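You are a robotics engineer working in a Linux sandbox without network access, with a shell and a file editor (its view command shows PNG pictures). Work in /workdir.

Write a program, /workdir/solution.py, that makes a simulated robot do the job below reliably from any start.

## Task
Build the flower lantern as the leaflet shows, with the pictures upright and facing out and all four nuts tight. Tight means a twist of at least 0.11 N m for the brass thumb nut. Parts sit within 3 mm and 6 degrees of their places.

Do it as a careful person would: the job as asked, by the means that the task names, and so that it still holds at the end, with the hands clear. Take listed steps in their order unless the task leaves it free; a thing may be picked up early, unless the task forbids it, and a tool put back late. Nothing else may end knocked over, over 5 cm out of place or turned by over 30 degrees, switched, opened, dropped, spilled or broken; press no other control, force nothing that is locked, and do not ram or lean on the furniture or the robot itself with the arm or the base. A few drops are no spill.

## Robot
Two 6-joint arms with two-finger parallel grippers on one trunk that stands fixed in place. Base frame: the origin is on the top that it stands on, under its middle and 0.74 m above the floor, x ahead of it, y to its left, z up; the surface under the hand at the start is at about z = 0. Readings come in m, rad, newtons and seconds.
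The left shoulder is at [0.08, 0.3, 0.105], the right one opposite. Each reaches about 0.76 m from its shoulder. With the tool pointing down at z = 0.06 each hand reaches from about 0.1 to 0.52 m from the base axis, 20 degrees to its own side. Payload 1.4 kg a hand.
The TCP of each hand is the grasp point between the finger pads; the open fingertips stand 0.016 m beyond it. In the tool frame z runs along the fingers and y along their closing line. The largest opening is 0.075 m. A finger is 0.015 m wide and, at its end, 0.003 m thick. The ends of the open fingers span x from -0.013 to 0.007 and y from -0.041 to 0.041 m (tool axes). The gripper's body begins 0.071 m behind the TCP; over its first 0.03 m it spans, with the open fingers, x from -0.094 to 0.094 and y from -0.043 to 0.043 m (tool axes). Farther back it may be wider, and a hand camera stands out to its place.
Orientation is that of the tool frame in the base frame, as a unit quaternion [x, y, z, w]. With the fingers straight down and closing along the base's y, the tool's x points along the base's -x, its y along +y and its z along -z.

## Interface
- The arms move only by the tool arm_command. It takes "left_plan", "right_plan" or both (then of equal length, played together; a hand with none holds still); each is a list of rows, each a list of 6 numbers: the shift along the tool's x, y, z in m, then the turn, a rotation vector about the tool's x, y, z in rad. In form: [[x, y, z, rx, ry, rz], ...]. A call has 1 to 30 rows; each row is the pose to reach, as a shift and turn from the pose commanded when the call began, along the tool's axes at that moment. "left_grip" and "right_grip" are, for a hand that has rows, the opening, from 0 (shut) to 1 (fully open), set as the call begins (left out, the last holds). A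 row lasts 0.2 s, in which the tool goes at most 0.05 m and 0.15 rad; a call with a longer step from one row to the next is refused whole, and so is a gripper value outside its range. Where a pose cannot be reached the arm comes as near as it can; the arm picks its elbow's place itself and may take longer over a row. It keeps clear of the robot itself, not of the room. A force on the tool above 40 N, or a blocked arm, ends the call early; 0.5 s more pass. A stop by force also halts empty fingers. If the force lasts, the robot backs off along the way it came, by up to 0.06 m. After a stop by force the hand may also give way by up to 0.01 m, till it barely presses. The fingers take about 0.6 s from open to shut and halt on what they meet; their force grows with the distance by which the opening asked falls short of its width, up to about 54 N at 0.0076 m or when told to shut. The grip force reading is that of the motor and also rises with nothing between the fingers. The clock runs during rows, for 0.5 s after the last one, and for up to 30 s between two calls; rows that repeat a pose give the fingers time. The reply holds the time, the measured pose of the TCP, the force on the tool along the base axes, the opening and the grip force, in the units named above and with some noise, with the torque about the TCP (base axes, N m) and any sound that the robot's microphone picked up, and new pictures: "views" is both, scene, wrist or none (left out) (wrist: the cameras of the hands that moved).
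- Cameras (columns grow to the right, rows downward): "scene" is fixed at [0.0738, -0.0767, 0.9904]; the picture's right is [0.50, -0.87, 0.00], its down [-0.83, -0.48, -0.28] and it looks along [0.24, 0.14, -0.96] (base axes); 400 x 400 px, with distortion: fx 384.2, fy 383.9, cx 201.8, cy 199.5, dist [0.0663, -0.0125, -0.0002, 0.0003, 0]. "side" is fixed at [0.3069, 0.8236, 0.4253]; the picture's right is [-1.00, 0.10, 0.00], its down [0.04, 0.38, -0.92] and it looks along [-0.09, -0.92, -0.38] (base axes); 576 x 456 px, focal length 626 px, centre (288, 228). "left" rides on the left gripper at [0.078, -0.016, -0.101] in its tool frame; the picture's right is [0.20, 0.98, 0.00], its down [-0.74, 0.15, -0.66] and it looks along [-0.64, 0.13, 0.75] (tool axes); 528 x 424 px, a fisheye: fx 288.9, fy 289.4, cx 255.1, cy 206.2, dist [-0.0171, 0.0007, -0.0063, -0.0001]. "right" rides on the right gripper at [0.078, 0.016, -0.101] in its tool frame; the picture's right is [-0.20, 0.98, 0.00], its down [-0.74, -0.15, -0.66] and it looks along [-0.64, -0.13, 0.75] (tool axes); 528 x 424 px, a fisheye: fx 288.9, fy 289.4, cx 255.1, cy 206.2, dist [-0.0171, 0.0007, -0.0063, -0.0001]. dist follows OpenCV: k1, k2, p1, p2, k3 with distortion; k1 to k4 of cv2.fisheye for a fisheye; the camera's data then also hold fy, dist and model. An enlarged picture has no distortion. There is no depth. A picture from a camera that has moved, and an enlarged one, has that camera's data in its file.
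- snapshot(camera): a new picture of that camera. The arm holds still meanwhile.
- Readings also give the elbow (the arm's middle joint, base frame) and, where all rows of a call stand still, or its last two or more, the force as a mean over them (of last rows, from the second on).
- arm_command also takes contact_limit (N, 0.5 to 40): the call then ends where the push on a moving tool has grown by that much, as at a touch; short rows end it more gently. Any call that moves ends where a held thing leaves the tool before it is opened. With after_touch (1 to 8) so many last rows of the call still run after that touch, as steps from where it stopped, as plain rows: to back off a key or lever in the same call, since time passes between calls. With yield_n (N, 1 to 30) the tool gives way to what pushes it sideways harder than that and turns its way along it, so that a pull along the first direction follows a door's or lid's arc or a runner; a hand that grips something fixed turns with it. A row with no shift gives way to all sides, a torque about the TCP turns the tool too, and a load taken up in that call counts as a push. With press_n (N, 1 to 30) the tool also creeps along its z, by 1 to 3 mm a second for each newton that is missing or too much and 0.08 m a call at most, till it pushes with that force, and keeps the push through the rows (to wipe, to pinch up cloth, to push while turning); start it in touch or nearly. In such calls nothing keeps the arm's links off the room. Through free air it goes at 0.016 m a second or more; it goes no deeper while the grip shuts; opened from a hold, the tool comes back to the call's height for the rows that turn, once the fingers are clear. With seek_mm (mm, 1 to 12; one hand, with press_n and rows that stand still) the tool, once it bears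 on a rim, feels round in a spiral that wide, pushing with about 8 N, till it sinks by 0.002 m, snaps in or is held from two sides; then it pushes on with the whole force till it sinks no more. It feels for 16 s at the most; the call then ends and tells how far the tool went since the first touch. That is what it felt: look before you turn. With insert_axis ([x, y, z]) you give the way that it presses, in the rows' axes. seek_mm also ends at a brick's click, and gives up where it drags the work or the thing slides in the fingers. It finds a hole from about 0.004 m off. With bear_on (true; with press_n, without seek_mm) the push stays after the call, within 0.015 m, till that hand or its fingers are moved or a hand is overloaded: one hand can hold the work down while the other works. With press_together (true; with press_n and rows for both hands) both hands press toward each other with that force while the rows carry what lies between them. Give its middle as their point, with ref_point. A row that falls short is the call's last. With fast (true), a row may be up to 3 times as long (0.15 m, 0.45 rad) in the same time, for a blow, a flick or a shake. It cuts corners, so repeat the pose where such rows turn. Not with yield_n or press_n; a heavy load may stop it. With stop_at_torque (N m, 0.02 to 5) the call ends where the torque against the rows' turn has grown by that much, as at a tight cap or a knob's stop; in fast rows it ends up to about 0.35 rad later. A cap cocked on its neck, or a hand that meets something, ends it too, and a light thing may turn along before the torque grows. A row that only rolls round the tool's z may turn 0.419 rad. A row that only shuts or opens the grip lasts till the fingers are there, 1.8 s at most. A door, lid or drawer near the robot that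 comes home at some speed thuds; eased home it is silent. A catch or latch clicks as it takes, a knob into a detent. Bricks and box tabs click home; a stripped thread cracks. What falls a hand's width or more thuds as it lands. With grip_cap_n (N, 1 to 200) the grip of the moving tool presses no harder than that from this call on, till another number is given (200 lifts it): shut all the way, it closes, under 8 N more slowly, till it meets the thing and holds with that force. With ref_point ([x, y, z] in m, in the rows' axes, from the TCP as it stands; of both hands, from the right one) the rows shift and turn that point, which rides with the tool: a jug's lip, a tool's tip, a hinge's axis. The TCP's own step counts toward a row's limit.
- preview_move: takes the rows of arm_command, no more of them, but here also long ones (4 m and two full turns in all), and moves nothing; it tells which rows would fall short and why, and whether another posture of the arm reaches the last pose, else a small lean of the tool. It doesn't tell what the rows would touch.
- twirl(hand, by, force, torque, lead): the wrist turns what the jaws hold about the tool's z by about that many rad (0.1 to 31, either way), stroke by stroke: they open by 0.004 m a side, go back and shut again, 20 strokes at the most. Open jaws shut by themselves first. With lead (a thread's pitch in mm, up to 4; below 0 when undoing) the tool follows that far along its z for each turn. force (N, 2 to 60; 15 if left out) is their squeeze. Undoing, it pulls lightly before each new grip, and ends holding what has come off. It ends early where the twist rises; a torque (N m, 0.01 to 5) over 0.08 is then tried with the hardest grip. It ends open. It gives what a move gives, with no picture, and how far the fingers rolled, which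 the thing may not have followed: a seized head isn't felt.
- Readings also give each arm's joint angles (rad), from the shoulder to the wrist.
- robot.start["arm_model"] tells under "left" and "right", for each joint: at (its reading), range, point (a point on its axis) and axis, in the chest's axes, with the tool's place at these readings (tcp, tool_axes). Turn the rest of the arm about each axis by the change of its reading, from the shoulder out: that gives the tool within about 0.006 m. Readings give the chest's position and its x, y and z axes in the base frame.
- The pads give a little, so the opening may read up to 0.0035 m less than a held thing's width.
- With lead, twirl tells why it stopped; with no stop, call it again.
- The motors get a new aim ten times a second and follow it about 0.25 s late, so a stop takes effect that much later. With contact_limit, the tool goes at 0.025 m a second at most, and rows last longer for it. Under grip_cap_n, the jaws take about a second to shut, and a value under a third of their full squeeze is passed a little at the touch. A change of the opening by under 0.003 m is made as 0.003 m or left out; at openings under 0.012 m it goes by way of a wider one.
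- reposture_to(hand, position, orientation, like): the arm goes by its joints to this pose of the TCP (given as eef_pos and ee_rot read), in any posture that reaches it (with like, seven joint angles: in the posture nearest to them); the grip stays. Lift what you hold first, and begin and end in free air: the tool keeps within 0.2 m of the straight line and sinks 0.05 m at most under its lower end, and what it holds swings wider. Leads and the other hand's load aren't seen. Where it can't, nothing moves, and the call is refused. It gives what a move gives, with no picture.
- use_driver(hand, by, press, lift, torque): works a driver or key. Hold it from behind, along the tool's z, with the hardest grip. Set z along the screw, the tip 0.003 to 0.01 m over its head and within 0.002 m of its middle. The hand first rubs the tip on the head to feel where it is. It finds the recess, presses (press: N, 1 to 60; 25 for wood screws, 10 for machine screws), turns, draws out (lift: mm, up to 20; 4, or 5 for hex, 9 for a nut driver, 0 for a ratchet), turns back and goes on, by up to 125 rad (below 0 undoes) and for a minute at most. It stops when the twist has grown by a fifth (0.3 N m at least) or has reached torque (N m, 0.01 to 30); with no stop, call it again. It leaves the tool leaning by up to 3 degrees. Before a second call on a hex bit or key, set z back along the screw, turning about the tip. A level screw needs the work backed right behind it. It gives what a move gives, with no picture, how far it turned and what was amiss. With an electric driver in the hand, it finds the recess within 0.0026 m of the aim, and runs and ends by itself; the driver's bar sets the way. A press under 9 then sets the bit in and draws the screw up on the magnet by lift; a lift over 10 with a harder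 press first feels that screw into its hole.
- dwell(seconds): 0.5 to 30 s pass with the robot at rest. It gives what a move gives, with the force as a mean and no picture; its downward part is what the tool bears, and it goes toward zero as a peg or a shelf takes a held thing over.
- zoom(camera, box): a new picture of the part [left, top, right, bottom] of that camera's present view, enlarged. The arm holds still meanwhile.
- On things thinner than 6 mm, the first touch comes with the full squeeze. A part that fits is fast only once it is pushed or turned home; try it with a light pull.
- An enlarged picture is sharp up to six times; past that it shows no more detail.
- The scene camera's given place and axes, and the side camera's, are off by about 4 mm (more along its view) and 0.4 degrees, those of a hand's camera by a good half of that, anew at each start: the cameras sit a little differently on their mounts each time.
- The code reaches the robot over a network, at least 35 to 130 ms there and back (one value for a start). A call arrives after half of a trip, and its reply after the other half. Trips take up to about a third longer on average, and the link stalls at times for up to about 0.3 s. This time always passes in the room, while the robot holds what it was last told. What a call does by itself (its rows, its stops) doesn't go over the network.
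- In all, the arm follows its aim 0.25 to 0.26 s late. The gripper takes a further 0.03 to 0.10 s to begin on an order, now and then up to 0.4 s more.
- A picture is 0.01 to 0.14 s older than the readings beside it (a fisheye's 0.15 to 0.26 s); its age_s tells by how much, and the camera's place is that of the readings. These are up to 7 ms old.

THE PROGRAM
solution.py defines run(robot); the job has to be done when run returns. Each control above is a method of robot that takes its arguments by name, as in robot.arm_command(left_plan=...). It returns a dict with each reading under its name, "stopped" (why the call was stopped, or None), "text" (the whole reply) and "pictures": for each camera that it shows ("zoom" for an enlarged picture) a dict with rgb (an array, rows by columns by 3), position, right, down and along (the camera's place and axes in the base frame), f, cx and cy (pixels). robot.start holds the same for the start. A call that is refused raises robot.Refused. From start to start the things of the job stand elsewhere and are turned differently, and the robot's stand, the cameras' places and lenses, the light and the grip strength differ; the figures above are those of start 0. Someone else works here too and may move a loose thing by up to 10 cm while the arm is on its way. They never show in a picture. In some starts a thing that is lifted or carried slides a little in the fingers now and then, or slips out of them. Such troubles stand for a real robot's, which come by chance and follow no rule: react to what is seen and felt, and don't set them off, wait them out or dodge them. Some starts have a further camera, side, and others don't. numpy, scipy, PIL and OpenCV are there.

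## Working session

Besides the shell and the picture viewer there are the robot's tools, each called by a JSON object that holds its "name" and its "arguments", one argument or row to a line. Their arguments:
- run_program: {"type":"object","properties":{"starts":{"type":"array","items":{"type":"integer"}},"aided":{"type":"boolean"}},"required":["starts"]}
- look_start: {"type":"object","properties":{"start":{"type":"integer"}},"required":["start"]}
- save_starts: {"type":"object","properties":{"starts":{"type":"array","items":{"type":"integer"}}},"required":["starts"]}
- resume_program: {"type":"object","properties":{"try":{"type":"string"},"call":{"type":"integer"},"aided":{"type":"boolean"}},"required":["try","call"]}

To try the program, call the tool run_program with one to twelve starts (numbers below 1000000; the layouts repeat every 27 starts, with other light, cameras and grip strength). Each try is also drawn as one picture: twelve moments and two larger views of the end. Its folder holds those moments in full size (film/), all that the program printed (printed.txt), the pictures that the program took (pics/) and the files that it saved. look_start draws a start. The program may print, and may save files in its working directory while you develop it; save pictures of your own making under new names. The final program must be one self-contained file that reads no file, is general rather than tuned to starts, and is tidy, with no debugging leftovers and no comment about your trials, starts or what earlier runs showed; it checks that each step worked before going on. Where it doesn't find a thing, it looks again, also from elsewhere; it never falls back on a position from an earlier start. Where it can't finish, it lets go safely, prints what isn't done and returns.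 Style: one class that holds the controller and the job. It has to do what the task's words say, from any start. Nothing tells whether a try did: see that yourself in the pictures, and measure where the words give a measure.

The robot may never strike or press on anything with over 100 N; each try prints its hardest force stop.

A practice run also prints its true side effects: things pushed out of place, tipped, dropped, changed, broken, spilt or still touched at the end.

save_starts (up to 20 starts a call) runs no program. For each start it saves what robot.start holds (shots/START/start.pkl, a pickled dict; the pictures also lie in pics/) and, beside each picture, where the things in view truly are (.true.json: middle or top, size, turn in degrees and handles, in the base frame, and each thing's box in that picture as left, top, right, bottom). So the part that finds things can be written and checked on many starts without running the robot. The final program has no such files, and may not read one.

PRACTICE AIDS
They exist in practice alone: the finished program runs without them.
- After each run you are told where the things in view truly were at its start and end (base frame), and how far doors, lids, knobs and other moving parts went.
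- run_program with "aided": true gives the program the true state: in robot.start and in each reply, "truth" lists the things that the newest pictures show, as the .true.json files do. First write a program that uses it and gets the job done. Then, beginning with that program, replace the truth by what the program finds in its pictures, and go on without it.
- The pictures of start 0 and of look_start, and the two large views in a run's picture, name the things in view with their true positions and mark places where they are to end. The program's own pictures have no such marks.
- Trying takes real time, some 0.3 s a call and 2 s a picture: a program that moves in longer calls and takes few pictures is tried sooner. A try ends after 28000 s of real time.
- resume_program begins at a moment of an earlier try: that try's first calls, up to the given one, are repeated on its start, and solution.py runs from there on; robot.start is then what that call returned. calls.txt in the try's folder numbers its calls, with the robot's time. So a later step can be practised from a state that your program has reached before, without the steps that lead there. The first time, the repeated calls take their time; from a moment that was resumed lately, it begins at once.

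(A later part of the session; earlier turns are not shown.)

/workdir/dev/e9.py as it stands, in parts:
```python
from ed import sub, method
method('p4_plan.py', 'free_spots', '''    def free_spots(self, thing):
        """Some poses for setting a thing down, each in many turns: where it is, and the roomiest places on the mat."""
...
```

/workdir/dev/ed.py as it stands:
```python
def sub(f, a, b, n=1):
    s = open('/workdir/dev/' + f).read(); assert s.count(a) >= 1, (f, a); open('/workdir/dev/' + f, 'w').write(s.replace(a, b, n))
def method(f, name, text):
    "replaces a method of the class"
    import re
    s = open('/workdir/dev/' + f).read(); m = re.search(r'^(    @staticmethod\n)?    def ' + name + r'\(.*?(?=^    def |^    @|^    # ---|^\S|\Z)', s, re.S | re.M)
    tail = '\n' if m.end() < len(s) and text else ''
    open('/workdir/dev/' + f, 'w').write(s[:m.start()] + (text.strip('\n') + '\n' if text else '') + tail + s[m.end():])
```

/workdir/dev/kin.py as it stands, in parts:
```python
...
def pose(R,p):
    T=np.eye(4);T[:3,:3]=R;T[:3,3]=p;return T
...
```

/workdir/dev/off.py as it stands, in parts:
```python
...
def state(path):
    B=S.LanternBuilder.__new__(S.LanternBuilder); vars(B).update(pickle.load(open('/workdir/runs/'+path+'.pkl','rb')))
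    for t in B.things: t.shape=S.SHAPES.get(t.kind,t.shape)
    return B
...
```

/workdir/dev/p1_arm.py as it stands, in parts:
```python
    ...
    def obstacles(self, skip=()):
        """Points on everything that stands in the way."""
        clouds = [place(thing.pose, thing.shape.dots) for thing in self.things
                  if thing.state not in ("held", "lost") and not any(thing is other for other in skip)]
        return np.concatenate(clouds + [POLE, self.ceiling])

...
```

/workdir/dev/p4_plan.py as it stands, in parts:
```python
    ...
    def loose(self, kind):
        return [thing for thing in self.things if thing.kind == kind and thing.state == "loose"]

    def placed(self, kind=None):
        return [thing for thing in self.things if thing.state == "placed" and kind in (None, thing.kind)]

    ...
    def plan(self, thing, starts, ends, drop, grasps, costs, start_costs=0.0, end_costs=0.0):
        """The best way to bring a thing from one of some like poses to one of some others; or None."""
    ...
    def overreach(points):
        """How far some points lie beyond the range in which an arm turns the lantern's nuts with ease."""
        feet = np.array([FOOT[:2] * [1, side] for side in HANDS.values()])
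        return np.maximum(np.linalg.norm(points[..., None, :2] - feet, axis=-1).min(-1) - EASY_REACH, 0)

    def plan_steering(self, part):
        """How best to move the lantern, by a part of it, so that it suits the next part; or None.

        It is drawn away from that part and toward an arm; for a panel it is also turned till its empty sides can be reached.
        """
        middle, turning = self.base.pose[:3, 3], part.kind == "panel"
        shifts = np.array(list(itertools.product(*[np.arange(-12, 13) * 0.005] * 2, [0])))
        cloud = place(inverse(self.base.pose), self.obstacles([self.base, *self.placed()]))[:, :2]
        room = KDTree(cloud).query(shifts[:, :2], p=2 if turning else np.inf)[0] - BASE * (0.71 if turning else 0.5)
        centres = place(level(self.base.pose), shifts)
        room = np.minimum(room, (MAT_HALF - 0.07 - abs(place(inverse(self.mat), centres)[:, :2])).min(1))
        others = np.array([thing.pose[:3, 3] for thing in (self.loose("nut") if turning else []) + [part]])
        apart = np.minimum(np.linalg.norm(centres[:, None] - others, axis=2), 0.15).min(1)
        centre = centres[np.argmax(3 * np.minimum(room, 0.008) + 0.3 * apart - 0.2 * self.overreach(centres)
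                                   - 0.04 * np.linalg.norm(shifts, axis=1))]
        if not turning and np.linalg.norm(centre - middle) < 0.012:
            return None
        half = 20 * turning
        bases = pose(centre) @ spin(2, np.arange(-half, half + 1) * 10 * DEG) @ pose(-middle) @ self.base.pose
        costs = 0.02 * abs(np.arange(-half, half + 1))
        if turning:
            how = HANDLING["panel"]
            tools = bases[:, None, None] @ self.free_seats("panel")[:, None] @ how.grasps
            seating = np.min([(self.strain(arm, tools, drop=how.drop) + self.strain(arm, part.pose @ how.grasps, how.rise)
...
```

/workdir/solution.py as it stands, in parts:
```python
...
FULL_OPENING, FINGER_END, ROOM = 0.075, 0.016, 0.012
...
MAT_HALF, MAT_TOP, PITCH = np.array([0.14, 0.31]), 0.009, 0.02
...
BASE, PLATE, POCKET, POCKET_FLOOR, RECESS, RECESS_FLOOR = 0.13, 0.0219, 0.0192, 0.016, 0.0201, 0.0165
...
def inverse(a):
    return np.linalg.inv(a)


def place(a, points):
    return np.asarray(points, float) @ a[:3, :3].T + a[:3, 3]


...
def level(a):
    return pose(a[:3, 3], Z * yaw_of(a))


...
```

```bash
cd /workdir/dev; cat > e12.py <<'E'
from ed import *
s=open('p4_plan.py').read()
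a=s.index('    def plan_steering'); b=s.index('        if not turning and np.linalg.norm(centre - middle)')
s=s[:a]+'''    def roomy_spot(self, part, turning):
        """Where to draw the lantern: away from a part and toward an arm, by a free way, with room to turn it if asked.

        Nuts count for less than the other things, since they give way.
        """
        def room(skip):
            cloud = KDTree(place(inverse(self.base.pose), self.obstacles([self.base, *self.placed(), *skip]))[:, :2])
            on_way = cloud.query(np.linspace(0, shifts[:, :2], 5), p=np.inf)[0] - BASE / 2
            at_end = cloud.query(shifts[:, :2])[0] - BASE / np.sqrt(2) if turning else on_way[-1]
            return np.minimum(at_end, on_way.min(0) + max(ROOM - on_way[0, 0], 0))

        shifts = np.array(list(itertools.product(*[np.arange(-14, 15) * 0.005] * 2, [0])))
        centres = place(level(self.base.pose), shifts)
        on_mat = (MAT_HALF - BASE / 2 - abs(place(inverse(self.mat), centres)[:, :2])).min(1)
        others = np.array([thing.pose[:3, 3] for thing in self.loose("nut") * turning + [part]])
        apart = np.minimum(np.linalg.norm(centres[:, None] - others, axis=2), 0.15).min(1)
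        return centres[np.argmax(5 * np.minimum(np.minimum(room(self.loose("nut")), on_mat), ROOM) + np.minimum(room([]), 0.008)
                                 + 0.3 * apart - 0.2 * self.overreach(centres) - 0.04 * np.linalg.norm(shifts, axis=1))]

    def plan_steering(self, part):
        """How best to move the lantern, by a part of it, so that it suits the next part; or None.

        For a panel it is also turned, till its empty sides can be reached.
        """
        middle, turning = self.base.pose[:3, 3], part.kind == "panel"
        centre = self.roomy_spot(part, turning)
'''+s[b:]
open('p4_plan.py','w').write(s)
E
python3 e12.py; cat mock.py; cat t43.py; python3 - <<'E'
from off import *
for st in ('state222','state311'):
    B=state('035_start171/'+st)
    part=sorted(B.loose('panel'),key=lambda t:t.pose[0,3])[0]
    t=time.time();p=B.plan_steering(part); c=p.bases[-1][:2,3]
    for skip in ([],B.loose('nut')):
        cloud=B.obstacles([B.base,*B.placed(),*skip])[:,:2]; d=np.linalg.norm(cloud-c,axis=1)
        print(' centre',c*1e3,'room',(d.min()-BASE*.7071)*1e3,cloud[d.argmin()]*1e3,p.cost,time.time()-t)
E
```

```text
"ideal robot: checks the planning and the code paths of the whole job"
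from off import *
import traceback
class Ideal:
    def __init__(s,B):
        s.B=B; s.t=0; s.n=0; s.cmd={n:a.read.copy() for n,a in B.arms.items()}; s.read=dict(s.cmd); s.open={n:.075 for n in B.arms}; s.width=0; s.looks=0; s.clip=0
    def reply(s):
        r=dict(stopped=None,time_s=s.t,text='')
        for n in s.cmd:
            r.update({n+'_eef_pos':s.read[n][:3,3],n+'_ee_rot':Rotation.from_matrix(s.read[n][:3,:3]).as_quat(),n+'_opening':s.open[n],n+'_contact_force':[0,0,0],n+'_torque':[0,0,0]})
        return r
    def arm_command(s,fast=False,**k):
        s.n+=1
        for n,a in s.B.arms.items():
            rows=k.get(n+'_plan')
            if rows is None: continue
            assert 1<=len(rows)<=30
            P=[np.eye(4)]+[pose(r[:3],r[3:]) for r in rows]
            for p,q in zip(P,P[1:]):
                g=gap(p,q); assert np.linalg.norm(g[:3])<=.05*(3 if fast else 1) and np.linalg.norm(g[3:])<=.15*(3 if fast else 1),g
            s.cmd[n]=s.cmd[n]@P[-1]; q=B.joints(a,s.cmd[n])
            d=q-a.q; q=a.q+np.sign(d)*np.maximum(abs(d)-STICTION*.8,0)
            s.read[n]=B.forward(a,np.clip(q,Q_MIN,Q_MAX)); s.t+=.2*len(rows)+.6
            if n+'_grip' in k: s.open[n]=max(k[n+'_grip']*.075,s.width)
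        return s.reply()
def mock(s,seed):
    global B
    B=fake(s); R=B.robot=Ideal(B); rng=np.random.default_rng(seed); B.rng=rng
    for a in B.arms.values(): a.error=rng.normal(size=39)*ERROR_SIZES*.8; a.error[LASH]=-.1*DEG; a.error[PLAY]=0
    def look(arm,*sub): arm.anchors+=1; R.t+=.6; R.looks+=1; return []
    B.look=look; B.fit=lambda thing,views,at,prior,*a,**k: Record(pose=at,share=1.,cov=prior,count=99)
    take,tighten=B.take,B.tighten
    def take2(plan): R.width=HANDLING[plan.thing.kind].width; return take(plan)
    B.take=take2; B.tighten=lambda *a: tighten(*a)*0+.22
    return B,R
if __name__=='__main__':
  seed=int(os.environ.get('SEED',0))
  for s in [int(a) for a in sys.argv[1:]] or LAYOUTS:
    B,R=mock(s,seed*100+s); out=[]; t0=time.process_time()
    for name in ('install','steer','set_aside'):
        def f(plan,old=getattr(B,name),name=name): out.append(dict(install='',steer='S',set_aside='T')[name]+f'{plan.arm.name[0]}{plan.cost:.1f}'); return old(plan)
        setattr(B,name,f)
    try:
        B.unseen=np.ones(len(TABLE_SPOTS)); B.keep=lambda *a:0
        for t in B.things:
            t.seat=None
            if t.kind=='panel': t.pose=level(t.pose); t.shape=SHAPES[list(RACKS)[0]]
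        B.things=[t for t in B.things if t.kind!='stand']
        def relocate(thing,views,guesses,blur=0): return True
        B.relocate=relocate
        B.ceiling=B.clutter()
        for a in B.arms.values(): B.rise(a)
        for a in B.arms.values(): B.park(a)
        k=0; last=None
        while B.undone():
            kind=B.undone()[0]
            if kind!=last: out.append(kind[:3]+':'); k=0; last=kind
            B.advance(kind); k+=1; assert k<20
        for a in B.arms.values(): B.park(a)
        out.append('r '+' '.join(str(round(min(np.linalg.norm((n.pose[:3,3]-FOOT*[1,sd,1])[:2]) for sd in (1,-1))*100)) for n in B.placed('nut')))
    except Exception as e: out.append('FAIL '+repr(e)+' '+' '.join(f'{f.name}:{f.lineno}' for f in traceback.extract_tb(e.__traceback__)[1:]))
    print(f'{s:2d} {R.t:.0f}s {R.n}c {R.looks}l cpu{time.process_time()-t0:.0f}',' '.join(out),flush=True)
"how often is there no plan after a thing is moved by up to 10 cm"
from mock import *
import copy
def trial(s,seed):
    B,R=mock(s,seed*100+s); rng=np.random.default_rng(seed*1000+s)
    B.unseen=np.ones(len(TABLE_SPOTS)); B.keep=lambda *a:0
    for t in B.things:
        t.seat=None
        if t.kind=='panel': t.pose=level(t.pose); t.shape=SHAPES[list(RACKS)[0]]
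    B.things=[t for t in B.things if t.kind!='stand']
    B.relocate=lambda *a,**k: True
    B.ceiling=B.clutter()
    for a in B.arms.values(): B.rise(a)
    for a in B.arms.values(): B.park(a)
    last=None; out=[]; k=0
    while B.undone():
        kind=B.undone()[0]
        if kind!=last:
            k=0; last=kind
            if kind in('candle','nut','roof','frame'):
                t=B.loose(kind)[rng.integers(len(B.loose(kind)))]; cloud=B.obstacles([t])
                for _ in range(300):
                    a=rng.uniform(0,2*np.pi); d=rng.uniform(.03,.1); at=pose([d*np.cos(a),d*np.sin(a),0])@t.pose
                    c=place(at,t.shape.corners); f=B.floor(c)
                    if np.ptp(f)>0 or tilt_of(at)>.05 and tilt_of(at)<1: continue
                    at[2,3]+=f[0]-c[:,2].min()
                    if B.clearance([(t.shape,at[None])],cloud,floor=False)>.01: t.pose=at; out.append(f'{kind}{(at[:2,3]*1e3).round()}'); break
        try: B.advance(kind); k+=1; assert k<20
        except Exception as e:
            out.append('FAIL '+repr(e)); break
    print(s,seed,' '.join(out),flush=True)
for s in ([int(a) for a in sys.argv[3:]] or LAYOUTS[int(sys.argv[1])::2]): trial(s,int(sys.argv[2]))
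 centre [ 400.59 -227.4 ] room -9.91656975991824 [ 467.04 -179.34] 9.541719830235278 0.4996325969696045
 centre [ 400.59 -227.4 ] room 13.749057273145377 [ 404.01 -121.79] 9.541719830235278 0.5002403259277344
 centre [ 399.41 -226.73] room -9.338659870120308 [ 467.04 -179.34] 1.772476336322521 0.4348580837249756
 centre [ 399.41 -226.73] room 13.125236700305118 [ 404.01 -121.79] 1.772476336322521 0.4353783130645752
```

```bash
cd /workdir/dev; python3 - <<'E'
s=open('mock.py').read()
s=s.replace("""f'{plan.arm.name[0]}{plan.cost:.1f}'); return old(plan)""","""f'{plan.arm.name[0]}{plan.cost:.1f}'+(('/%.0f'%(1e3*(np.linalg.norm(B.obstacles([B.base,*B.placed(),*B.loose('nut')])[:,:2]-plan.bases[-1][:2,3],axis=1).min()-.092))) if name=='steer' and plan.thing.kind!='frame' else '')); return old(plan)""")
open('mock.py','w').write(s)
E
(SEED=3 python3 mock.py 0 2 4 6 8 10 12 14 17 19 21 23 25 > m0.txt &  SEED=3 python3 mock.py 1 3 5 7 9 11 13 16 18 20 22 24 26 > m1.txt; wait); sort -n m0.txt m1.txt | cut -c1-230
```

```text
 0 449s 308c 79l cpu8 can: r1.5 pos: r1.6 r2.1 l2.1 l1.6 pan: l1.9 l2.4 l2.2 l2.8 FAIL Trouble('the panel does not go into its place') advance:1917 f:41 install:1613 insert:1602
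 1 938s 526c 136l cpu17 can: r1.5 pos: r1.0 r1.1 r1.1 r1.2 pan: r1.0 Sr9.3/16 r1.5 r2.0 Sr1.7/16 r1.2 fra: r0.9 nut: Sr0.2 r3.1 r2.6 Sr0.2 r3.9 Sr0.2 r2.5 roo: r0.7 r 37 36 28 27
 2 1003s 531c 139l cpu18 can: r1.7 pos: r1.3 l1.9 l1.3 l1.6 pan: l2.0 l1.8 Sl3.6/12 l1.5 l2.0 fra: r1.4 nut: l2.2 Tl1.9 l2.4 Tr1.5 l2.6 l3.0 roo: l1.1 r 30 39 28 37
 3 900s 471c 130l cpu15 can: r1.6 pos: r1.5 l2.2 l1.4 l1.5 pan: l1.9 l2.3 l2.3 Sl1.7/14 l1.4 fra: l1.0 nut: l2.2 l2.4 l2.6 l3.0 roo: l0.7 r 37 36 28 27
 4 902s 442c 125l cpu16 can: r1.6 pos: l2.4 l1.4 l1.5 l2.2 pan: l2.0 l1.9 l2.0 l2.5 fra: l1.1 nut: l2.3 l2.4 l2.5 l2.5 roo: l0.6 r 20 33 27 28
 5 856s 444c 119l cpu19 can: l1.7 pos: l1.7 l1.6 l1.4 l1.4 pan: l1.7 l2.0 l2.0 l2.3 fra: l1.2 nut: l2.2 l3.4 l2.3 l2.8 roo: l0.7 r 26 39 32 34
 6 946s 537c 134l cpu20 can: r1.9 pos: r2.1 l2.1 l1.3 l1.8 pan: l1.8 l2.4 l2.7 Sl2.0/15 l1.7 fra: l1.3 nut: Sl0.3 l2.2 l2.4 l2.6 l2.9 roo: l0.9 r 38 40 29 31
 7 901s 486c 130l cpu18 can: r1.8 pos: r1.7 l2.0 l1.4 l1.7 pan: l1.9 l1.9 Sl3.0/16 l1.3 l1.4 fra: l1.1 nut: l2.2 l2.3 l2.6 l2.8 roo: l0.8 r 37 38 28 30
 8 917s 496c 125l cpu18 can: r1.8 pos: r1.1 r1.0 r1.1 r1.1 pan: r1.1 Sr9.5/14 r1.3 r2.6 Sr1.7/15 r1.2 fra: r0.7 nut: r2.5 r2.6 r2.5 r2.6 roo: r0.7 r 36 34 27 25
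 9 931s 514c 131l cpu24 can: r1.5 pos: r1.0 r1.2 r1.2 r1.3 pan: r1.2 Sr9.1/13 r1.3 r2.2 Sr1.7/12 r1.1 fra: r0.8 nut: r2.2 r2.6 Sr0.1 r4.2 Sr0.1 r2.5 roo: r0.6 r 34 32 26 23
10 929s 491c 130l cpu30 can: r1.7 pos: r0.9 r0.9 r0.9 r1.0 pan: r0.9 Sr8.5/15 r1.2 r1.6 Sr1.6/15 r1.1 fra: r0.7 nut: Tr2.7 Tr1.8 r3.1 r2.3 r2.3 r2.6 roo: r0.6 r 34 32 23 26
11 949s 528c 133l cpu21 can: r1.7 pos: r1.2 r1.2 r1.4 r1.4 pan: r1.3 Sr9.5/13 r1.0 Sr4.4/14 r1.6 r2.3 fra: r1.1 nut: Sr0.3 r2.6 Sr0.3 r2.7 r2.6 r2.6 roo: r0.9 r 33 38 26 32
12 914s 468c 129l cpu24 can: r1.5 pos: r1.4 l2.3 l1.5 l1.6 pan: l1.9 l2.4 l2.4 l2.6 fra: l1.1 nut: l2.3 l2.4 r2.8 l2.5 roo: l0.7 r 36 23 30 31
13 944s 524c 129l cpu24 can: r1.6 pos: r1.2 r1.2 r1.3 r1.4 pan: r1.4 r2.3 Sr4.5/16 r1.7 r1.7 fra: r1.2 nut: Sr0.2 r3.4 r2.6 Sr0.2 r3.6 r2.4 roo: r0.8 r 34 40 34 27
14 918s 514c 127l cpu20 can: r1.7 pos: r0.9 r0.9 r1.1 r1.1 pan: r1.0 Sr8.9/14 r1.4 r1.6 Sr1.6/14 r1.1 fra: r1.1 nut: r2.3 r2.6 r2.7 r4.0 roo: r0.8 r 43 41 35 32
16 912s 503c 126l cpu21 can: r1.7 pos: r1.2 r1.1 r1.1 r1.1 pan: r1.1 Sr10.2/12 r1.7 r2.2 Sr1.8/13 r1.3 fra: r0.9 nut: r2.3 r2.6 r2.7 r2.9 roo: r0.8 r 35 37 29 26
17 923s 492c 126l cpu20 can: r1.5 pos: r1.6 r2.0 l2.0 l1.3 pan: l2.0 l1.8 l1.8 l2.6 fra: l1.1 nut: l2.3 l2.3 l2.3 l2.7 roo: l0.6 r 33 40 27 35
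18 965s 505c 136l cpu24 can: r1.6 pos: l2.0 l1.3 l1.2 l1.2 pan: l1.5 l1.8 Sl3.4/12 l1.5 l1.7 fra: l1.2 nut: l2.2 Tr2.2 Tl1.4 l3.4 l2.6 l2.7 roo: l0.8 r 36 37 29 27
19 915s 462c 129l cpu17 can: r1.4 pos: r1.9 l2.1 l1.4 l1.6 pan: l1.7 l2.0 l2.3 l2.4 fra: l1.2 nut: Sl0.2 l2.3 l2.3 l2.3 l2.6 roo: l1.4 r 38 25 33 32
20 945s 512c 129l cpu17 can: l1.6 pos: l1.4 l1.2 l1.4 l1.4 pan: l1.5 l1.9 l2.0 l2.9 fra: l2.5 nut: Sl0.2 l2.2 Tl2.5 l2.5 Tl2.1 l2.4 l2.7 roo: l0.6 r 38 31 26 34
21 942s 476c 124l cpu17 can: r1.7 pos: r1.0 r0.9 r1.0 r1.0 pan: r1.0 Sr9.0/15 r1.4 r1.9 Sr1.6/15 r1.1 fra: r0.7 nut: r3.2 r2.8 r2.3 r2.6 roo: r0.9 r 34 25 31 22
22 943s 516c 134l cpu19 can: r1.6 pos: r0.9 r0.9 r1.1 r1.1 pan: r0.9 Sr9.0/16 r1.4 r1.8 Sr2.3/17 r1.8 fra: r0.8 nut: r2.4 Tr2.3 Sr0.2 r2.7 Sr0.2 r2.6 r2.5 roo: r0.9 r 37 36 27 28
23 914s 517c 128l cpu15 can: r1.7 pos: r1.2 r1.1 r1.2 r1.2 pan: r1.2 Sr10.1/14 r1.1 Sr4.5/13 r1.7 r2.0 fra: r1.1 nut: r2.8 r2.7 r2.6 r2.8 roo: r0.9 r 38 33 32 26
24 921s 518c 128l cpu20 can: r1.7 pos: r1.2 r1.3 r1.4 r1.4 pan: r1.4 Sr9.7/12 r1.1 Sr4.5/12 r1.7 r2.6 fra: r1.0 nut: r4.4 r3.9 r3.6 r2.7 roo: r1.0 r 34 39 27 33
25 968s 496c 132l cpu16 can: r1.5 pos: r1.6 l2.2 l1.4 l1.3 pan: l1.8 l1.5 Sr3.1/16 l1.3 l1.4 fra: l1.0 nut: l2.1 l2.3 r2.9 l2.7 roo: l0.7 r 35 35 26 26
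26 912s 490c 125l cpu17 can: r1.7 pos: r0.9 r1.0 r1.0 r1.1 pan: r1.0 Sr9.0/17 r1.3 r1.8 Sr1.6/17 r1.2 fra: r0.7 nut: r2.3 r2.6 r2.4 r2.7 roo: r0.7 r 37 35 29 26
```

```bash
cd /workdir/runs/035_start173; grep  "TROUBLE\|TEXT\|STOPPED\|==\|STEERED\|TWIST" log.txt | cut -c1-200; cd ../035_start174;  grep -B12 -A6 "TROUBLE" log.txt | cut -c1-200; cd ..; grep -h TWIST 035_start1{65,66,69,74,78}/log.txt | cut -c1-120
```

```text
[77 130s 205r] == INSTALL candle right at [ 366.8  -439.6     9.03] lean 25 cost 0.9
[106 165s 265r] == INSTALL post right at [270.67 -39.2    8.95] lean 25 cost 1.2
[139 205s 361r] == INSTALL post right at [334.6  -36.36   8.96] lean 25 cost 1.2
[167 237s 453r] == INSTALL post right at [398.57 -33.6    8.93] lean 25 cost 1.3
[193 266s 534r] == INSTALL post right at [462.46 -30.87   8.89] lean 30 cost 1.4
[226 300s 605r] == INSTALL panel right at [ 266.08   60.54    8.98] lean 25 cost 1.3
[256 337s 686r] == INSTALL panel left at [ 330.16   63.57    8.98] lean 45 cost 2.4
[329 409s 906r] TROUBLE the panel does not go into its place advance:1903 install:1599 insert:1588
[330 414s 919r] == INSTALL panel left held cost 1.5
[349 433s 977r] == STEER panel right at [ 326.95 -161.86   31.48] lean 15 cost 3.9 turn -140 [-5.83 19.77]
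[381 474s 1092r]    STEERED [ 2.19 -1.58 -0.04]mm [-0.02  0.08  3.29]deg
[381 474s 1092r] == INSTALL panel right at [ 394.05   66.39    8.92] lean 25 cost 1.3
[410 512s 1167r] == INSTALL panel left at [ 458.04   69.2     8.8 ] lean 45 cost 2.4
[454 566s 1270r] TROUBLE the lantern is not where it was advance:1903 install:1599 insert:1570 sight:1509 view_lantern:1330
[463 585s 1322r] == INSTALL panel left held cost 0.5
[583 697s 1704r] TROUBLE the lantern is not where it was advance:1884 install:1599 insert:1570 sight:1509 view_lantern:1330
[595 719s 1760r] == INSTALL panel left held cost 1.4
[646 778s 1909r] TROUBLE the panel is not seen in its place advance:1884 install:1605
[667 807s 1952r] == INSTALL frame right at [ 439.29 -317.65   17.81] lean 10 cost 0.9
[695 841s 2006r] == INSTALL nut right at [ 271.26 -212.07    9.01] lean 10 cost 2.6
[776 989s 2358r]    TWIST 0.249 [ 0.   -0.2   8.06  7.85 14.67 20.57 20.73 21.93 24.9 ]
[777 990s 2360r] == INSTALL nut right at [ 293.82 -361.17    8.99] lean 10 cost 2.7
[858 1123s 2645r]    TWIST 0.221 [ 0.   -1.08  4.41  7.18 13.71 16.7  19.2  22.14 20.81]
[870 1137s 2681r]    TWIST 0.237 [  0.     0.39   5.39   5.9   17.1   23.7 ]
[871 1138s 2682r] == INSTALL nut right at [ 484.25 -199.97    8.99] lean 15 cost 2.8
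[962 1279s 2973r]    TWIST 0.211 [ 0.   -0.6  11.18 14.3  16.36 16.61 21.01 21.07 20.13 18.02]
[964 1279s 2975r] TROUBLE a nut is not seen on its rod advance:1887 fasten:1868 screw:1656
[1011 1343s 3079r]    TWIST 0.248 [  0.     0.61   4.98   2.66  10.35  21.83  24.85]
[1012 1345s 3082r] == STEER frame right at [ 360.72 -141.82  126.98] lean 5 cost 0.2 turn 0 [-24.73  -3.66]
[1033 1364s 3155r]    STEERED [ 2.23  1.56  0.07]mm [ 0.03  0.01 -0.47]deg
[1033 1364s 3156r] == INSTALL nut right at [ 484.54 -128.97    9.  ] lean 15 cost 2.9
[1134 1521s 3490r]    TWIST 0.234 [ 0.   -1.13  3.44  0.19 11.36 14.73 14.73 16.64 19.81 22.83 23.37]
[1144 1533s 3524r]    TWIST 0.261 [  0.     2.73  22.46  26.13]
[1145 1534s 3525r] == INSTALL roof right at [ 278.64 -440.79    9.  ] lean 15 cost 0.9
[34 56s 109r]    fit candle loose [ 2.88 -0.85 -0.  ]mm [ 0.    0.    3.24]deg share 0.32 222
[34 56s 109r]    fit candle loose [ 1.06 -2.43  0.02]mm [-0.   -0.   -4.12]deg share 0.15 224
[34 56s 109r]    fit candle loose [-0.77 -1.46  0.  ]mm [-0.    0.    2.88]deg share 0.28 156
[34 56s 109r]    fit candle loose [-4.3  -1.12 -0.  ]mm [-0.   -0.   21.04]deg share 0.11 232
[34 56s 109r]    fit candle loose [ 1.5  -2.71 -0.01]mm [ 0.    0.    3.22]deg share 0.34 232
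[34 56s 109r] RELOCATED True candle[ 339 -169    9]t0 T[ 5.9 -1.1 -0.2] tilt 0.0/0
[44 66s 124r]    grid left [-0.11  1.54 -0.06]mm [-0.13 -0.06  0.01]deg 1.0 sd [ 0.11  0.18  0.14]
[44 66s 124r]    fit candle loose [-0.45 -0.17  0.04]mm [-0.53  0.56  0.12]deg share 0.77 162
[44 66s 124r] TOOK candle opening 0.0371 [ 1.87 -0.48  4.63]mm [ 0.66  0.16 -0.37]deg
[44 66s 124r]    GRIPPED T[ 5.8 -1.4 -0.2] tilt 0.8/0
[45 70s 132r] STOPPED arm_command stopped in row 3 (left hand): the held thing left the tool; the commanded pose is now the measured one
[45 70s 132r]    TEXT stopped in row 3 (left hand): the held thing left the tool; the commanded pose is now the measured one
[46 71s 134r] TROUBLE the candle is not in the fingers advance:1903 install:1596 lift:1423 check_hold:1338
[48 74s 139r] STATE saved {'arm_command': 61, 'snapshot': 2, 'zoom': 16, 'reposture_to': 2} cpu 20
[52 78s 144r]    grid left [ 2.12 -2.42  6.89]mm [-2.12 -1.09  0.03]deg 1.0 sd [ 0.34  0.29  0.31]
[52 78s 144r] explored left 1
[55 81s 149r]    grid left [ 0.85  0.81 -2.42]mm [ 0.97  0.31  0.04]deg 1.0 sd [ 0.26  0.23  0.26]
[55 81s 149r] explored left 2
[55 81s 149r]    fit candle lost [ 0.03  0.52  0.  ]mm [-0.01 -0.01 -0.  ]deg share 0.56 226
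[459 561s 1298r]    TWIST 0.238 [  0.     2.23  19.91  23.77]
[543 693s 1580r]    TWIST 0.251 [  0.     1.97  21.55  21.82  22.95  25.1 ]
[635 830s 1875r]    TWIST 0.188 [  0.     0.18   8.37   8.45   3.52   0.85  11.9   13.18  17.18  17.95  18.83]
[647 843s 1911r]    TWIST 0.277 [ 0.   -0.7  15.83 21.59 22.84 27.71]
[742 982s 2209r]    TWIST 0.284 [  0.     0.47   1.76   2.44  12.9   17.32  20.43  21.1   23.34  28.37]
[510 669s 1579r]    TWIST 0.225 [ 0.   -0.61 13.21 16.05 16.66 22.48 16.87]
[525 684s 1619r]    TWIST 0.271 [  0.     1.48  12.97  13.36   8.49   9.59  20.69  27.08]
[597 816s 1913r]    TWIST 0.272 [ 0.   -0.38 11.5   8.73  9.24 16.6  21.16 21.66 27.2 ]
[675 947s 2183r]    TWIST 0.21 [  0.     1.06  14.02  17.83  20.96  18.79]
[689 962s 2221r]    TWIST 0.246 [ 0.   -0.43  5.3   8.86 16.68 21.56 24.61]
[782 1106s 2535r]    TWIST 0.265 [ 0.   -0.31 14.73  9.88  7.42  6.96 16.55 20.47 22.36 23.26 26.54]
[455 550s 1355r]    TWIST 0.246 [ 0.   -0.39 12.62 15.32 17.5  19.22 19.55 24.63]
[552 712s 1694r]    TWIST 0.251 [  0.     0.02  12.39  13.83  14.76  18.85  21.73  21.74  25.08]
[654 856s 2000r]    TWIST 0.258 [  0.     1.38  12.32  16.69  17.25  20.24  20.19  21.47  25.84]
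[744 985s 2287r]    TWIST 0.182 [ 0.   -0.65  9.04 12.23 10.96  9.29  1.97 -0.21  0.42 13.94 18.15]
[758 1000s 2334r]    TWIST 0.252 [ 0.   -0.55 14.67 20.61 21.39 22.88 25.16]
[448 563s 1293r]    TWIST 0.156 [  0.     0.94  11.5   15.64  15.48  15.29   9.75]
[461 576s 1326r]    TWIST 0.225 [  0.     0.75  14.97  19.28  22.46  20.98]
[542 709s 1630r]    TWIST 0.19 [ 0.   -0.37  6.97  1.88  8.87 13.33 17.46 19.02 17.63]
[556 723s 1670r]    TWIST 0.249 [ 0.   -0.52  1.23  4.02 13.78 19.78 22.97 24.92]
[629 865s 1975r]    TWIST 0.254 [ 0.   -1.06  4.86  1.62 11.19 16.35 19.16 18.69 20.89 25.41]
[704 990s 2249r]    TWIST 0.191 [  0.     0.01  11.    12.9    7.24   3.77   0.41   1.38  13.87  15.58  19.08]
[721 1008s 2301r]    TWIST 0.207 [ 0.   -1.03 16.95 18.28 20.71 20.52 19.75 18.47]
[451 548s 1288r]    TWIST 0.261 [ 0.   -0.04  7.69  6.18  2.81 10.98 19.06 18.89 19.71 23.07 26.13]
[536 690s 1567r]    TWIST 0.199 [ 0.   -0.15 14.7  19.93 19.92 18.02]
[548 702s 1604r]    TWIST 0.269 [ 0.   -0.33 18.78 20.54 23.39 26.91]
[622 824s 1876r]    TWIST 0.192 [ 0.   -0.31  9.04  5.32  1.07 -1.51  2.93 13.8  13.46 19.1  19.22]
[634 837s 1912r]    TWIST 0.229 [  0.     3.5   18.95  22.37  22.87  20.24]
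[728 977s 2223r]    TWIST 0.254 [ 0.   -3.38  5.73 15.12 15.35 18.64 19.64 20.32 25.41]
```

```bash
cd /workdir/runs/035_start173; awk -F'[][ ]' '$2>=257 && $2<=349' log.txt | grep -v "fit post" | cut -c1-170 | head -120
```

```text
[260 347s 694r]    grid left [ 0.41  0.15  0.02]mm [ 0.06 -0.05  0.12]deg 1.0 sd [ 0.22  0.12  0.27]
[260 347s 695r]    fit panel loose [-0.02  1.16 -0.13]mm [ 0.02  0.    0.04]deg share 0.47 377
[260 347s 695r]    fit panel loose [12.28  1.06 -0.  ]mm [-0.06 -0.01  0.09]deg share 0.41 388
[260 347s 695r]    fit panel loose [-0.13  0.61  0.24]mm [-0.06  0.13  0.13]deg share 0.89 380
[260 347s 695r]    fit panel loose [14.9   0.14 -0.13]mm [-0.09 -0.07 -0.07]deg share 0.45 392
[260 347s 695r]    fit panel loose [ 0.27 -1.23 -0.54]mm [-0.11 -0.25 -0.04]deg share 0.77 381
[260 347s 695r]    fit panel loose [ 16.46   1.32   0.3 ]mm [-0.03 -0.    0.44]deg share 0.46 392
[260 347s 695r] RELOCATED True panel[ 330   64    9]t0 T[ 4.6 -7.6  0.6] tilt 3.2/5
[269 357s 708r]    grid left [-0.13 -0.95  0.29]mm [ 0.04 -0.11 -0.17]deg 1.0 sd [ 0.13  0.08  0.16]
[269 357s 708r]    fit panel loose [-0.1   0.01  0.07]mm [ 0.01  0.03  0.01]deg share 0.85 122
[269 357s 708r] TOOK panel opening 0.0024 [ 0.65 -0.1  -0.18]mm [ 0.02  0.04 -0.03]deg
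[269 357s 708r]    GRIPPED T[ 5.8 -7.8 -0.2] tilt 0.1/0
[273 362s 720r]    grid left [-0.67 -0.87  0.05]mm [ 0.17  0.1  -0.1 ]deg 1.0 sd [ 0.31  0.27  0.36]
[273 362s 720r]    fit base loose [ 0.48 -0.3  -0.04]mm [-0.03  0.03  0.  ]deg share 0.67 129
[273 362s 720r]    fit panel held [ 0.16 -0.62  0.06]mm [-0.26 -0.07 -0.01]deg share 0.89 170
[273 362s 721r]    fit panel held [ 0.18 -0.65 -0.09]mm [-0.1  -0.06 -0.02]deg share 0.89 170
[273 362s 721r]    HELD [-0.52  0.15  0.57]mm [-0.02 -0.25  0.04]deg T[ 5.6 -7.9 -0. ] tilt 0.3/0
[273 362s 721r]    REL panel [  10.7     0.19  117.57]mm [-0.34 -0.08 -0.25]deg F [ 1.6 -1.9  0.7]
[276 365s 726r]    grid left [ 0.49 -0.23 -0.18]mm [ 0.13 -0.    0.1 ]deg 1.0 sd [ 0.28  0.24  0.36]
[276 365s 726r]    fit base loose [-0.29  0.18  0.1 ]mm [-0.09  0.02 -0.08]deg share 0.75 158
[276 365s 726r]    fit panel held [ 0.03  0.2  -0.16]mm [ 0.11 -0.02 -0.  ]deg share 0.79 122
[276 365s 727r]    fit panel held [-0.07  0.93 -4.69]mm [ 0.81  0.03 -0.  ]deg share 0.78 122
[276 365s 727r]    fit panel held [-0.06  1.04 -0.82]mm [ 0.98  0.04 -0.  ]deg share 0.79 122
[276 365s 727r]    fit panel held [-0.05  1.17  3.07]mm [ 1.13  0.06 -0.  ]deg share 0.78 122
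[276 365s 727r]    fit panel held [-0.04  1.3   6.96]mm [ 1.28  0.07 -0.01]deg share 0.77 122
[276 365s 727r]    fit panel held [-0.03  1.43 10.84]mm [ 1.44  0.08 -0.01]deg share 0.77 122
[276 365s 727r]    fit panel held [-0.08  1.52  0.25]mm [ 1.05  0.05 -0.  ]deg share 0.38 126
[276 365s 727r]    HELD [ 0.11  0.06  0.08]mm [-0.01  0.11  0.02]deg T[ 4.8 -7.5 -0.4] tilt 0.9/1
[276 365s 727r]    REL panel [  0.81   0.61  99.1 ]mm [ 0.89  0.33  0.17]deg F [ 0.4  0.1  0. ]
[281 372s 737r]    lag 0.8 F [-0.4 -0.5  1. ]
[285 376s 750r]    lag 2.0 F [-0.2  0.5 -1.4]
[289 380s 765r]    grid left [ 0.29 -0.19  0.34]mm [-0.05 -0.06  0.05]deg 1.0 sd [ 0.13  0.11  0.23]
[289 380s 766r]    fit base loose [-0.12  0.05 -0.  ]mm [-0.01  0.02  0.01]deg share 0.93 43
[289 380s 766r]    fit panel held [ 0.  0.  0.]mm [ 0.  0.  0.]deg share 0.0 1
[289 380s 766r]    fit panel held [ 0.  0.  0.]mm [ 0.  0.  0.]deg share 0.0 2
[289 380s 766r]    fit panel held [ 0.  0.  0.]mm [ 0.  0.  0.]deg share 0.0 1
[289 380s 766r]    fit panel held [ 0.  0.  0.]mm [ 0.  0.  0.]deg share 0.0 0
[289 380s 766r]    fit panel held [ 0.  0.  0.]mm [ 0.  0.  0.]deg share 0.0 0
[289 380s 766r]    fit panel held [ 0.  0.  0.]mm [ 0.  0.  0.]deg share 0.0 0
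[289 380s 766r]    fit panel held [ 0.  0.  0.]mm [ 0.  0.  0.]deg share 0.0 0
[289 380s 766r]    HELD [-0.19  0.01  0.12]mm [ 0.01  0.01  0.01]deg T[ 5.3 -8.6  4. ] tilt 0.4/1
[289 380s 766r]    REL panel [-0.36 -1.49  4.55]mm [-0.37 -0.07 -0.09]deg F [ 0.7  1.2  2.1]
[292 382s 776r]    grid left [ 0.28  0.43  0.02]mm [-0.02  0.07  0.05]deg 1.0 sd [ 0.13  0.12  0.23]
[292 382s 776r]    fit base loose [ 0.03 -0.12 -0.  ]mm [-0.    0.02 -0.03]deg share 0.95 44
[292 382s 776r]    fit panel held [ 0.  0.  0.]mm [ 0.  0.  0.]deg share 0.0 0
[292 382s 776r]    fit panel held [ 0.  0.  0.]mm [ 0.  0.  0.]deg share 0.0 0
[292 382s 776r]    fit panel held [ 0.  0.  0.]mm [ 0.  0.  0.]deg share 0.0 0
[292 382s 776r]    fit panel held [ 0.  0.  0.]mm [ 0.  0.  0.]deg share 0.0 0
[292 382s 776r]    fit panel held [ 0.  0.  0.]mm [ 0.  0.  0.]deg share 0.0 0
[292 382s 776r]    fit panel held [ 0.  0.  0.]mm [ 0.  0.  0.]deg share 0.0 0
[292 382s 776r]    fit panel held [ 0.  0.  0.]mm [ 0.  0.  0.]deg share 0.0 0
[292 382s 776r]    HELD [-0.26 -0.01 -0.15]mm [ 0.02 -0.01  0.01]deg T[ 4.6 -8.1  3.6] tilt 0.9/0
[292 382s 776r]    REL panel [ 0.05 -2.28  4.22]mm [-0.9  -0.16 -0.21]deg F [ 0.1  0.6  2.1]
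[295 385s 787r]    grid left [ 0.12  0.14  0.06]mm [ 0.    0.    0.03]deg 1.0 sd [ 0.13  0.11  0.22]
[295 385s 787r]    fit base loose [-0.07 -0.05  0.  ]mm [-0.01  0.02 -0.03]deg share 0.98 44
[295 385s 787r]    fit panel held [ 0.  0.  0.]mm [ 0.  0.  0.]deg share 0.0 0
[295 385s 787r]    fit panel held [ 0.  0.  0.]mm [ 0.  0.  0.]deg share 0.0 0
[295 385s 787r]    fit panel held [ 0.  0.  0.]mm [ 0.  0.  0.]deg share 0.0 0
[295 385s 787r]    fit panel held [ 0.  0.  0.]mm [ 0.  0.  0.]deg share 0.0 0
[295 385s 787r]    fit panel held [ 0.  0.  0.]mm [ 0.  0.  0.]deg share 0.0 0
[295 385s 787r]    fit panel held [ 0.  0.  0.]mm [ 0.  0.  0.]deg share 0.0 0
[295 385s 787r]    fit panel held [ 0.  0.  0.]mm [ 0.  0.  0.]deg share 0.0 0
[295 385s 787r]    HELD [-0.24  0.   -0.1 ]mm [ 0.02  0.    0.01]deg T[ 4.6 -8.2  3.6] tilt 0.9/0
[295 385s 787r]    REL panel [ 0.06 -2.37  4.17]mm [-0.92 -0.15 -0.22]deg F [ 1.   0.8  2.3]
[298 387s 797r]    grid left [ 0.1   0.06  0.01]mm [-0.01 -0.01 -0.01]deg 1.0 sd [ 0.13  0.11  0.22]
[298 387s 797r]    fit base loose [ 0.07  0.1   0.01]mm [-0.01  0.03  0.08]deg share 0.98 42
[298 387s 797r]    fit panel held [ 0.  0.  0.]mm [ 0.  0.  0.]deg share 0.0 0
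[298 387s 797r]    fit panel held [ 0.  0.  0.]mm [ 0.  0.  0.]deg share 0.0 0
[298 387s 797r]    fit panel held [ 0.  0.  0.]mm [ 0.  0.  0.]deg share 0.0 0
[298 387s 797r]    fit panel held [ 0.  0.  0.]mm [ 0.  0.  0.]deg share 0.0 0
[298 387s 797r]    fit panel held [ 0.  0.  0.]mm [ 0.  0.  0.]deg share 0.0 0
[298 387s 797r]    fit panel held [ 0.  0.  0.]mm [ 0.  0.  0.]deg share 0.0 0
[298 387s 797r]    fit panel held [ 0.  0.  0.]mm [ 0.  0.  0.]deg share 0.0 0
[298 387s 797r]    HELD [-0.25  0.   -0.14]mm [ 0.03  0.01  0.01]deg T[ 4.6 -8.2  3.6] tilt 0.9/0
[298 387s 797r]    REL panel [ 0.05 -2.38  4.17]mm [-0.92 -0.16 -0.26]deg F [ 0.   1.8  2.6]
[301 389s 808r]    grid left [ 0.02  0.07 -0.05]mm [-0.01 -0.   -0.01]deg 1.0 sd [ 0.13  0.11  0.22]
[301 389s 808r]    fit base loose [ 0.   -0.15  0.01]mm [-0.01  0.02 -0.06]deg share 1.0 44
[301 389s 808r]    fit panel held [ 0.  0.  0.]mm [ 0.  0.  0.]deg share 0.0 0
[301 389s 808r]    fit panel held [ 0.  0.  0.]mm [ 0.  0.  0.]deg share 0.0 0
[301 389s 808r]    fit panel held [ 0.  0.  0.]mm [ 0.  0.  0.]deg share 0.0 0
[301 389s 808r]    fit panel held [ 0.  0.  0.]mm [ 0.  0.  0.]deg share 0.0 0
[301 389s 808r]    fit panel held [ 0.  0.  0.]mm [ 0.  0.  0.]deg share 0.0 0
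[301 389s 808r]    fit panel held [ 0.  0.  0.]mm [ 0.  0.  0.]deg share 0.0 0
[301 389s 808r]    fit panel held [ 0.  0.  0.]mm [ 0.  0.  0.]deg share 0.0 0
[301 389s 808r]    HELD [-0.25  0.02 -0.14]mm [ 0.03  0.01  0.01]deg T[ 4.6 -8.3  3.6] tilt 0.9/0
[301 389s 808r]    REL panel [ 0.07 -2.39  4.14]mm [-0.93 -0.17 -0.25]deg F [ 0.6  1.2  2.4]
[304 391s 819r]    grid left [ 0.    0.02 -0.01]mm [-0.    0.   -0.01]deg 1.0 sd [ 0.13  0.11  0.22]
[304 391s 819r]    fit base loose [ 0.02 -0.02  0.  ]mm [-0.    0.02  0.03]deg share 1.0 44
[304 391s 819r]    fit panel held [ 0.  0.  0.]mm [ 0.  0.  0.]deg share 0.0 0
[304 391s 819r]    fit panel held [ 0.  0.  0.]mm [ 0.  0.  0.]deg share 0.0 0
[304 391s 819r]    fit panel held [ 0.  0.  0.]mm [ 0.  0.  0.]deg share 0.0 0
[304 391s 819r]    fit panel held [ 0.  0.  0.]mm [ 0.  0.  0.]deg share 0.0 0
[304 391s 819r]    fit panel held [ 0.  0.  0.]mm [ 0.  0.  0.]deg share 0.0 0
[304 391s 819r]    fit panel held [ 0.  0.  0.]mm [ 0.  0.  0.]deg share 0.0 0
[304 391s 819r]    fit panel held [ 0.  0.  0.]mm [ 0.  0.  0.]deg share 0.0 0
[304 391s 819r]    HELD [-0.26  0.02 -0.14]mm [ 0.03  0.01  0.  ]deg T[ 4.7 -8.3  3.6] tilt 1.0/0
[304 391s 819r]    REL panel [ 0.05 -2.35  4.16]mm [-0.94 -0.17 -0.25]deg F [-0.3  1.5  1.2]
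[307 393s 830r]    grid left [-0.03  0.07 -0.26]mm [-0.01  0.   -0.01]deg 1.0 sd [ 0.13  0.11  0.22]
[307 393s 831r]    fit base loose [ 0.02 -0.12  0.01]mm [-0.01  0.02  0.03]deg share 0.98 44
[307 393s 831r]    fit panel held [ 0.  0.  0.]mm [ 0.  0.  0.]deg share 0.0 0
[307 393s 831r]    fit panel held [ 0.  0.  0.]mm [ 0.  0.  0.]deg share 0.0 0
[307 393s 831r]    fit panel held [ 0.  0.  0.]mm [ 0.  0.  0.]deg share 0.0 0
[307 393s 831r]    fit panel held [ 0.  0.  0.]mm [ 0.  0.  0.]deg share 0.0 0
[307 393s 831r]    fit panel held [ 0.  0.  0.]mm [ 0.  0.  0.]deg share 0.0 0
[307 393s 831r]    fit panel held [ 0.  0.  0.]mm [ 0.  0.  0.]deg share 0.0 0
[307 393s 831r]    fit panel held [ 0.  0.  0.]mm [ 0.  0.  0.]deg share 0.0 0
[307 393s 831r]    HELD [-0.31  0.   -0.22]mm [ 0.04  0.    0.  ]deg T[ 4.7 -8.4  3.6] tilt 0.9/0
[307 393s 831r]    REL panel [ 0.02 -2.26  4.22]mm [-0.93 -0.17 -0.24]deg F [ 0.6  1.4  1.5]
[310 395s 841r]    grid left [ 0.01  0.05 -0.16]mm [-0.02  0.   -0.01]deg 1.0 sd [ 0.13  0.11  0.22]
[310 395s 841r]    fit base loose [ 0.   -0.09  0.  ]mm [-0.    0.01 -0.05]deg share 0.95 44
[310 395s 841r]    fit panel held [ 0.  0.  0.]mm [ 0.  0.  0.]deg share 0.0 0
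[310 395s 841r]    fit panel held [ 0.  0.  0.]mm [ 0.  0.  0.]deg share 0.0 0
[310 395s 841r]    fit panel held [ 0.  0.  0.]mm [ 0.  0.  0.]deg share 0.0 0
[310 395s 841r]    fit panel held [ 0.  0.  0.]mm [ 0.  0.  0.]deg share 0.0 0
[310 395s 841r]    fit panel held [ 0.  0.  0.]mm [ 0.  0.  0.]deg share 0.0 0
[310 395s 841r]    fit panel held [ 0.  0.  0.]mm [ 0.  0.  0.]deg share 0.0 0
[310 395s 842r]    fit panel held [ 0.  0.  0.]mm [ 0.  0.  0.]deg share 0.0 0
[310 395s 842r]    HELD [-0.32  0.   -0.23]mm [ 0.04  0.    0.  ]deg T[ 4.7 -8.4  3.6] tilt 0.9/0
[310 395s 842r]    REL panel [ 0.01 -2.23  4.22]mm [-0.93 -0.17 -0.24]deg F [ 0.1  0.7  1.2]
[313 397s 853r]    grid left [-0.01  0.01 -0.12]mm [-0.02 -0.02 -0.  ]deg 1.0 sd [ 0.13  0.11  0.21]
```

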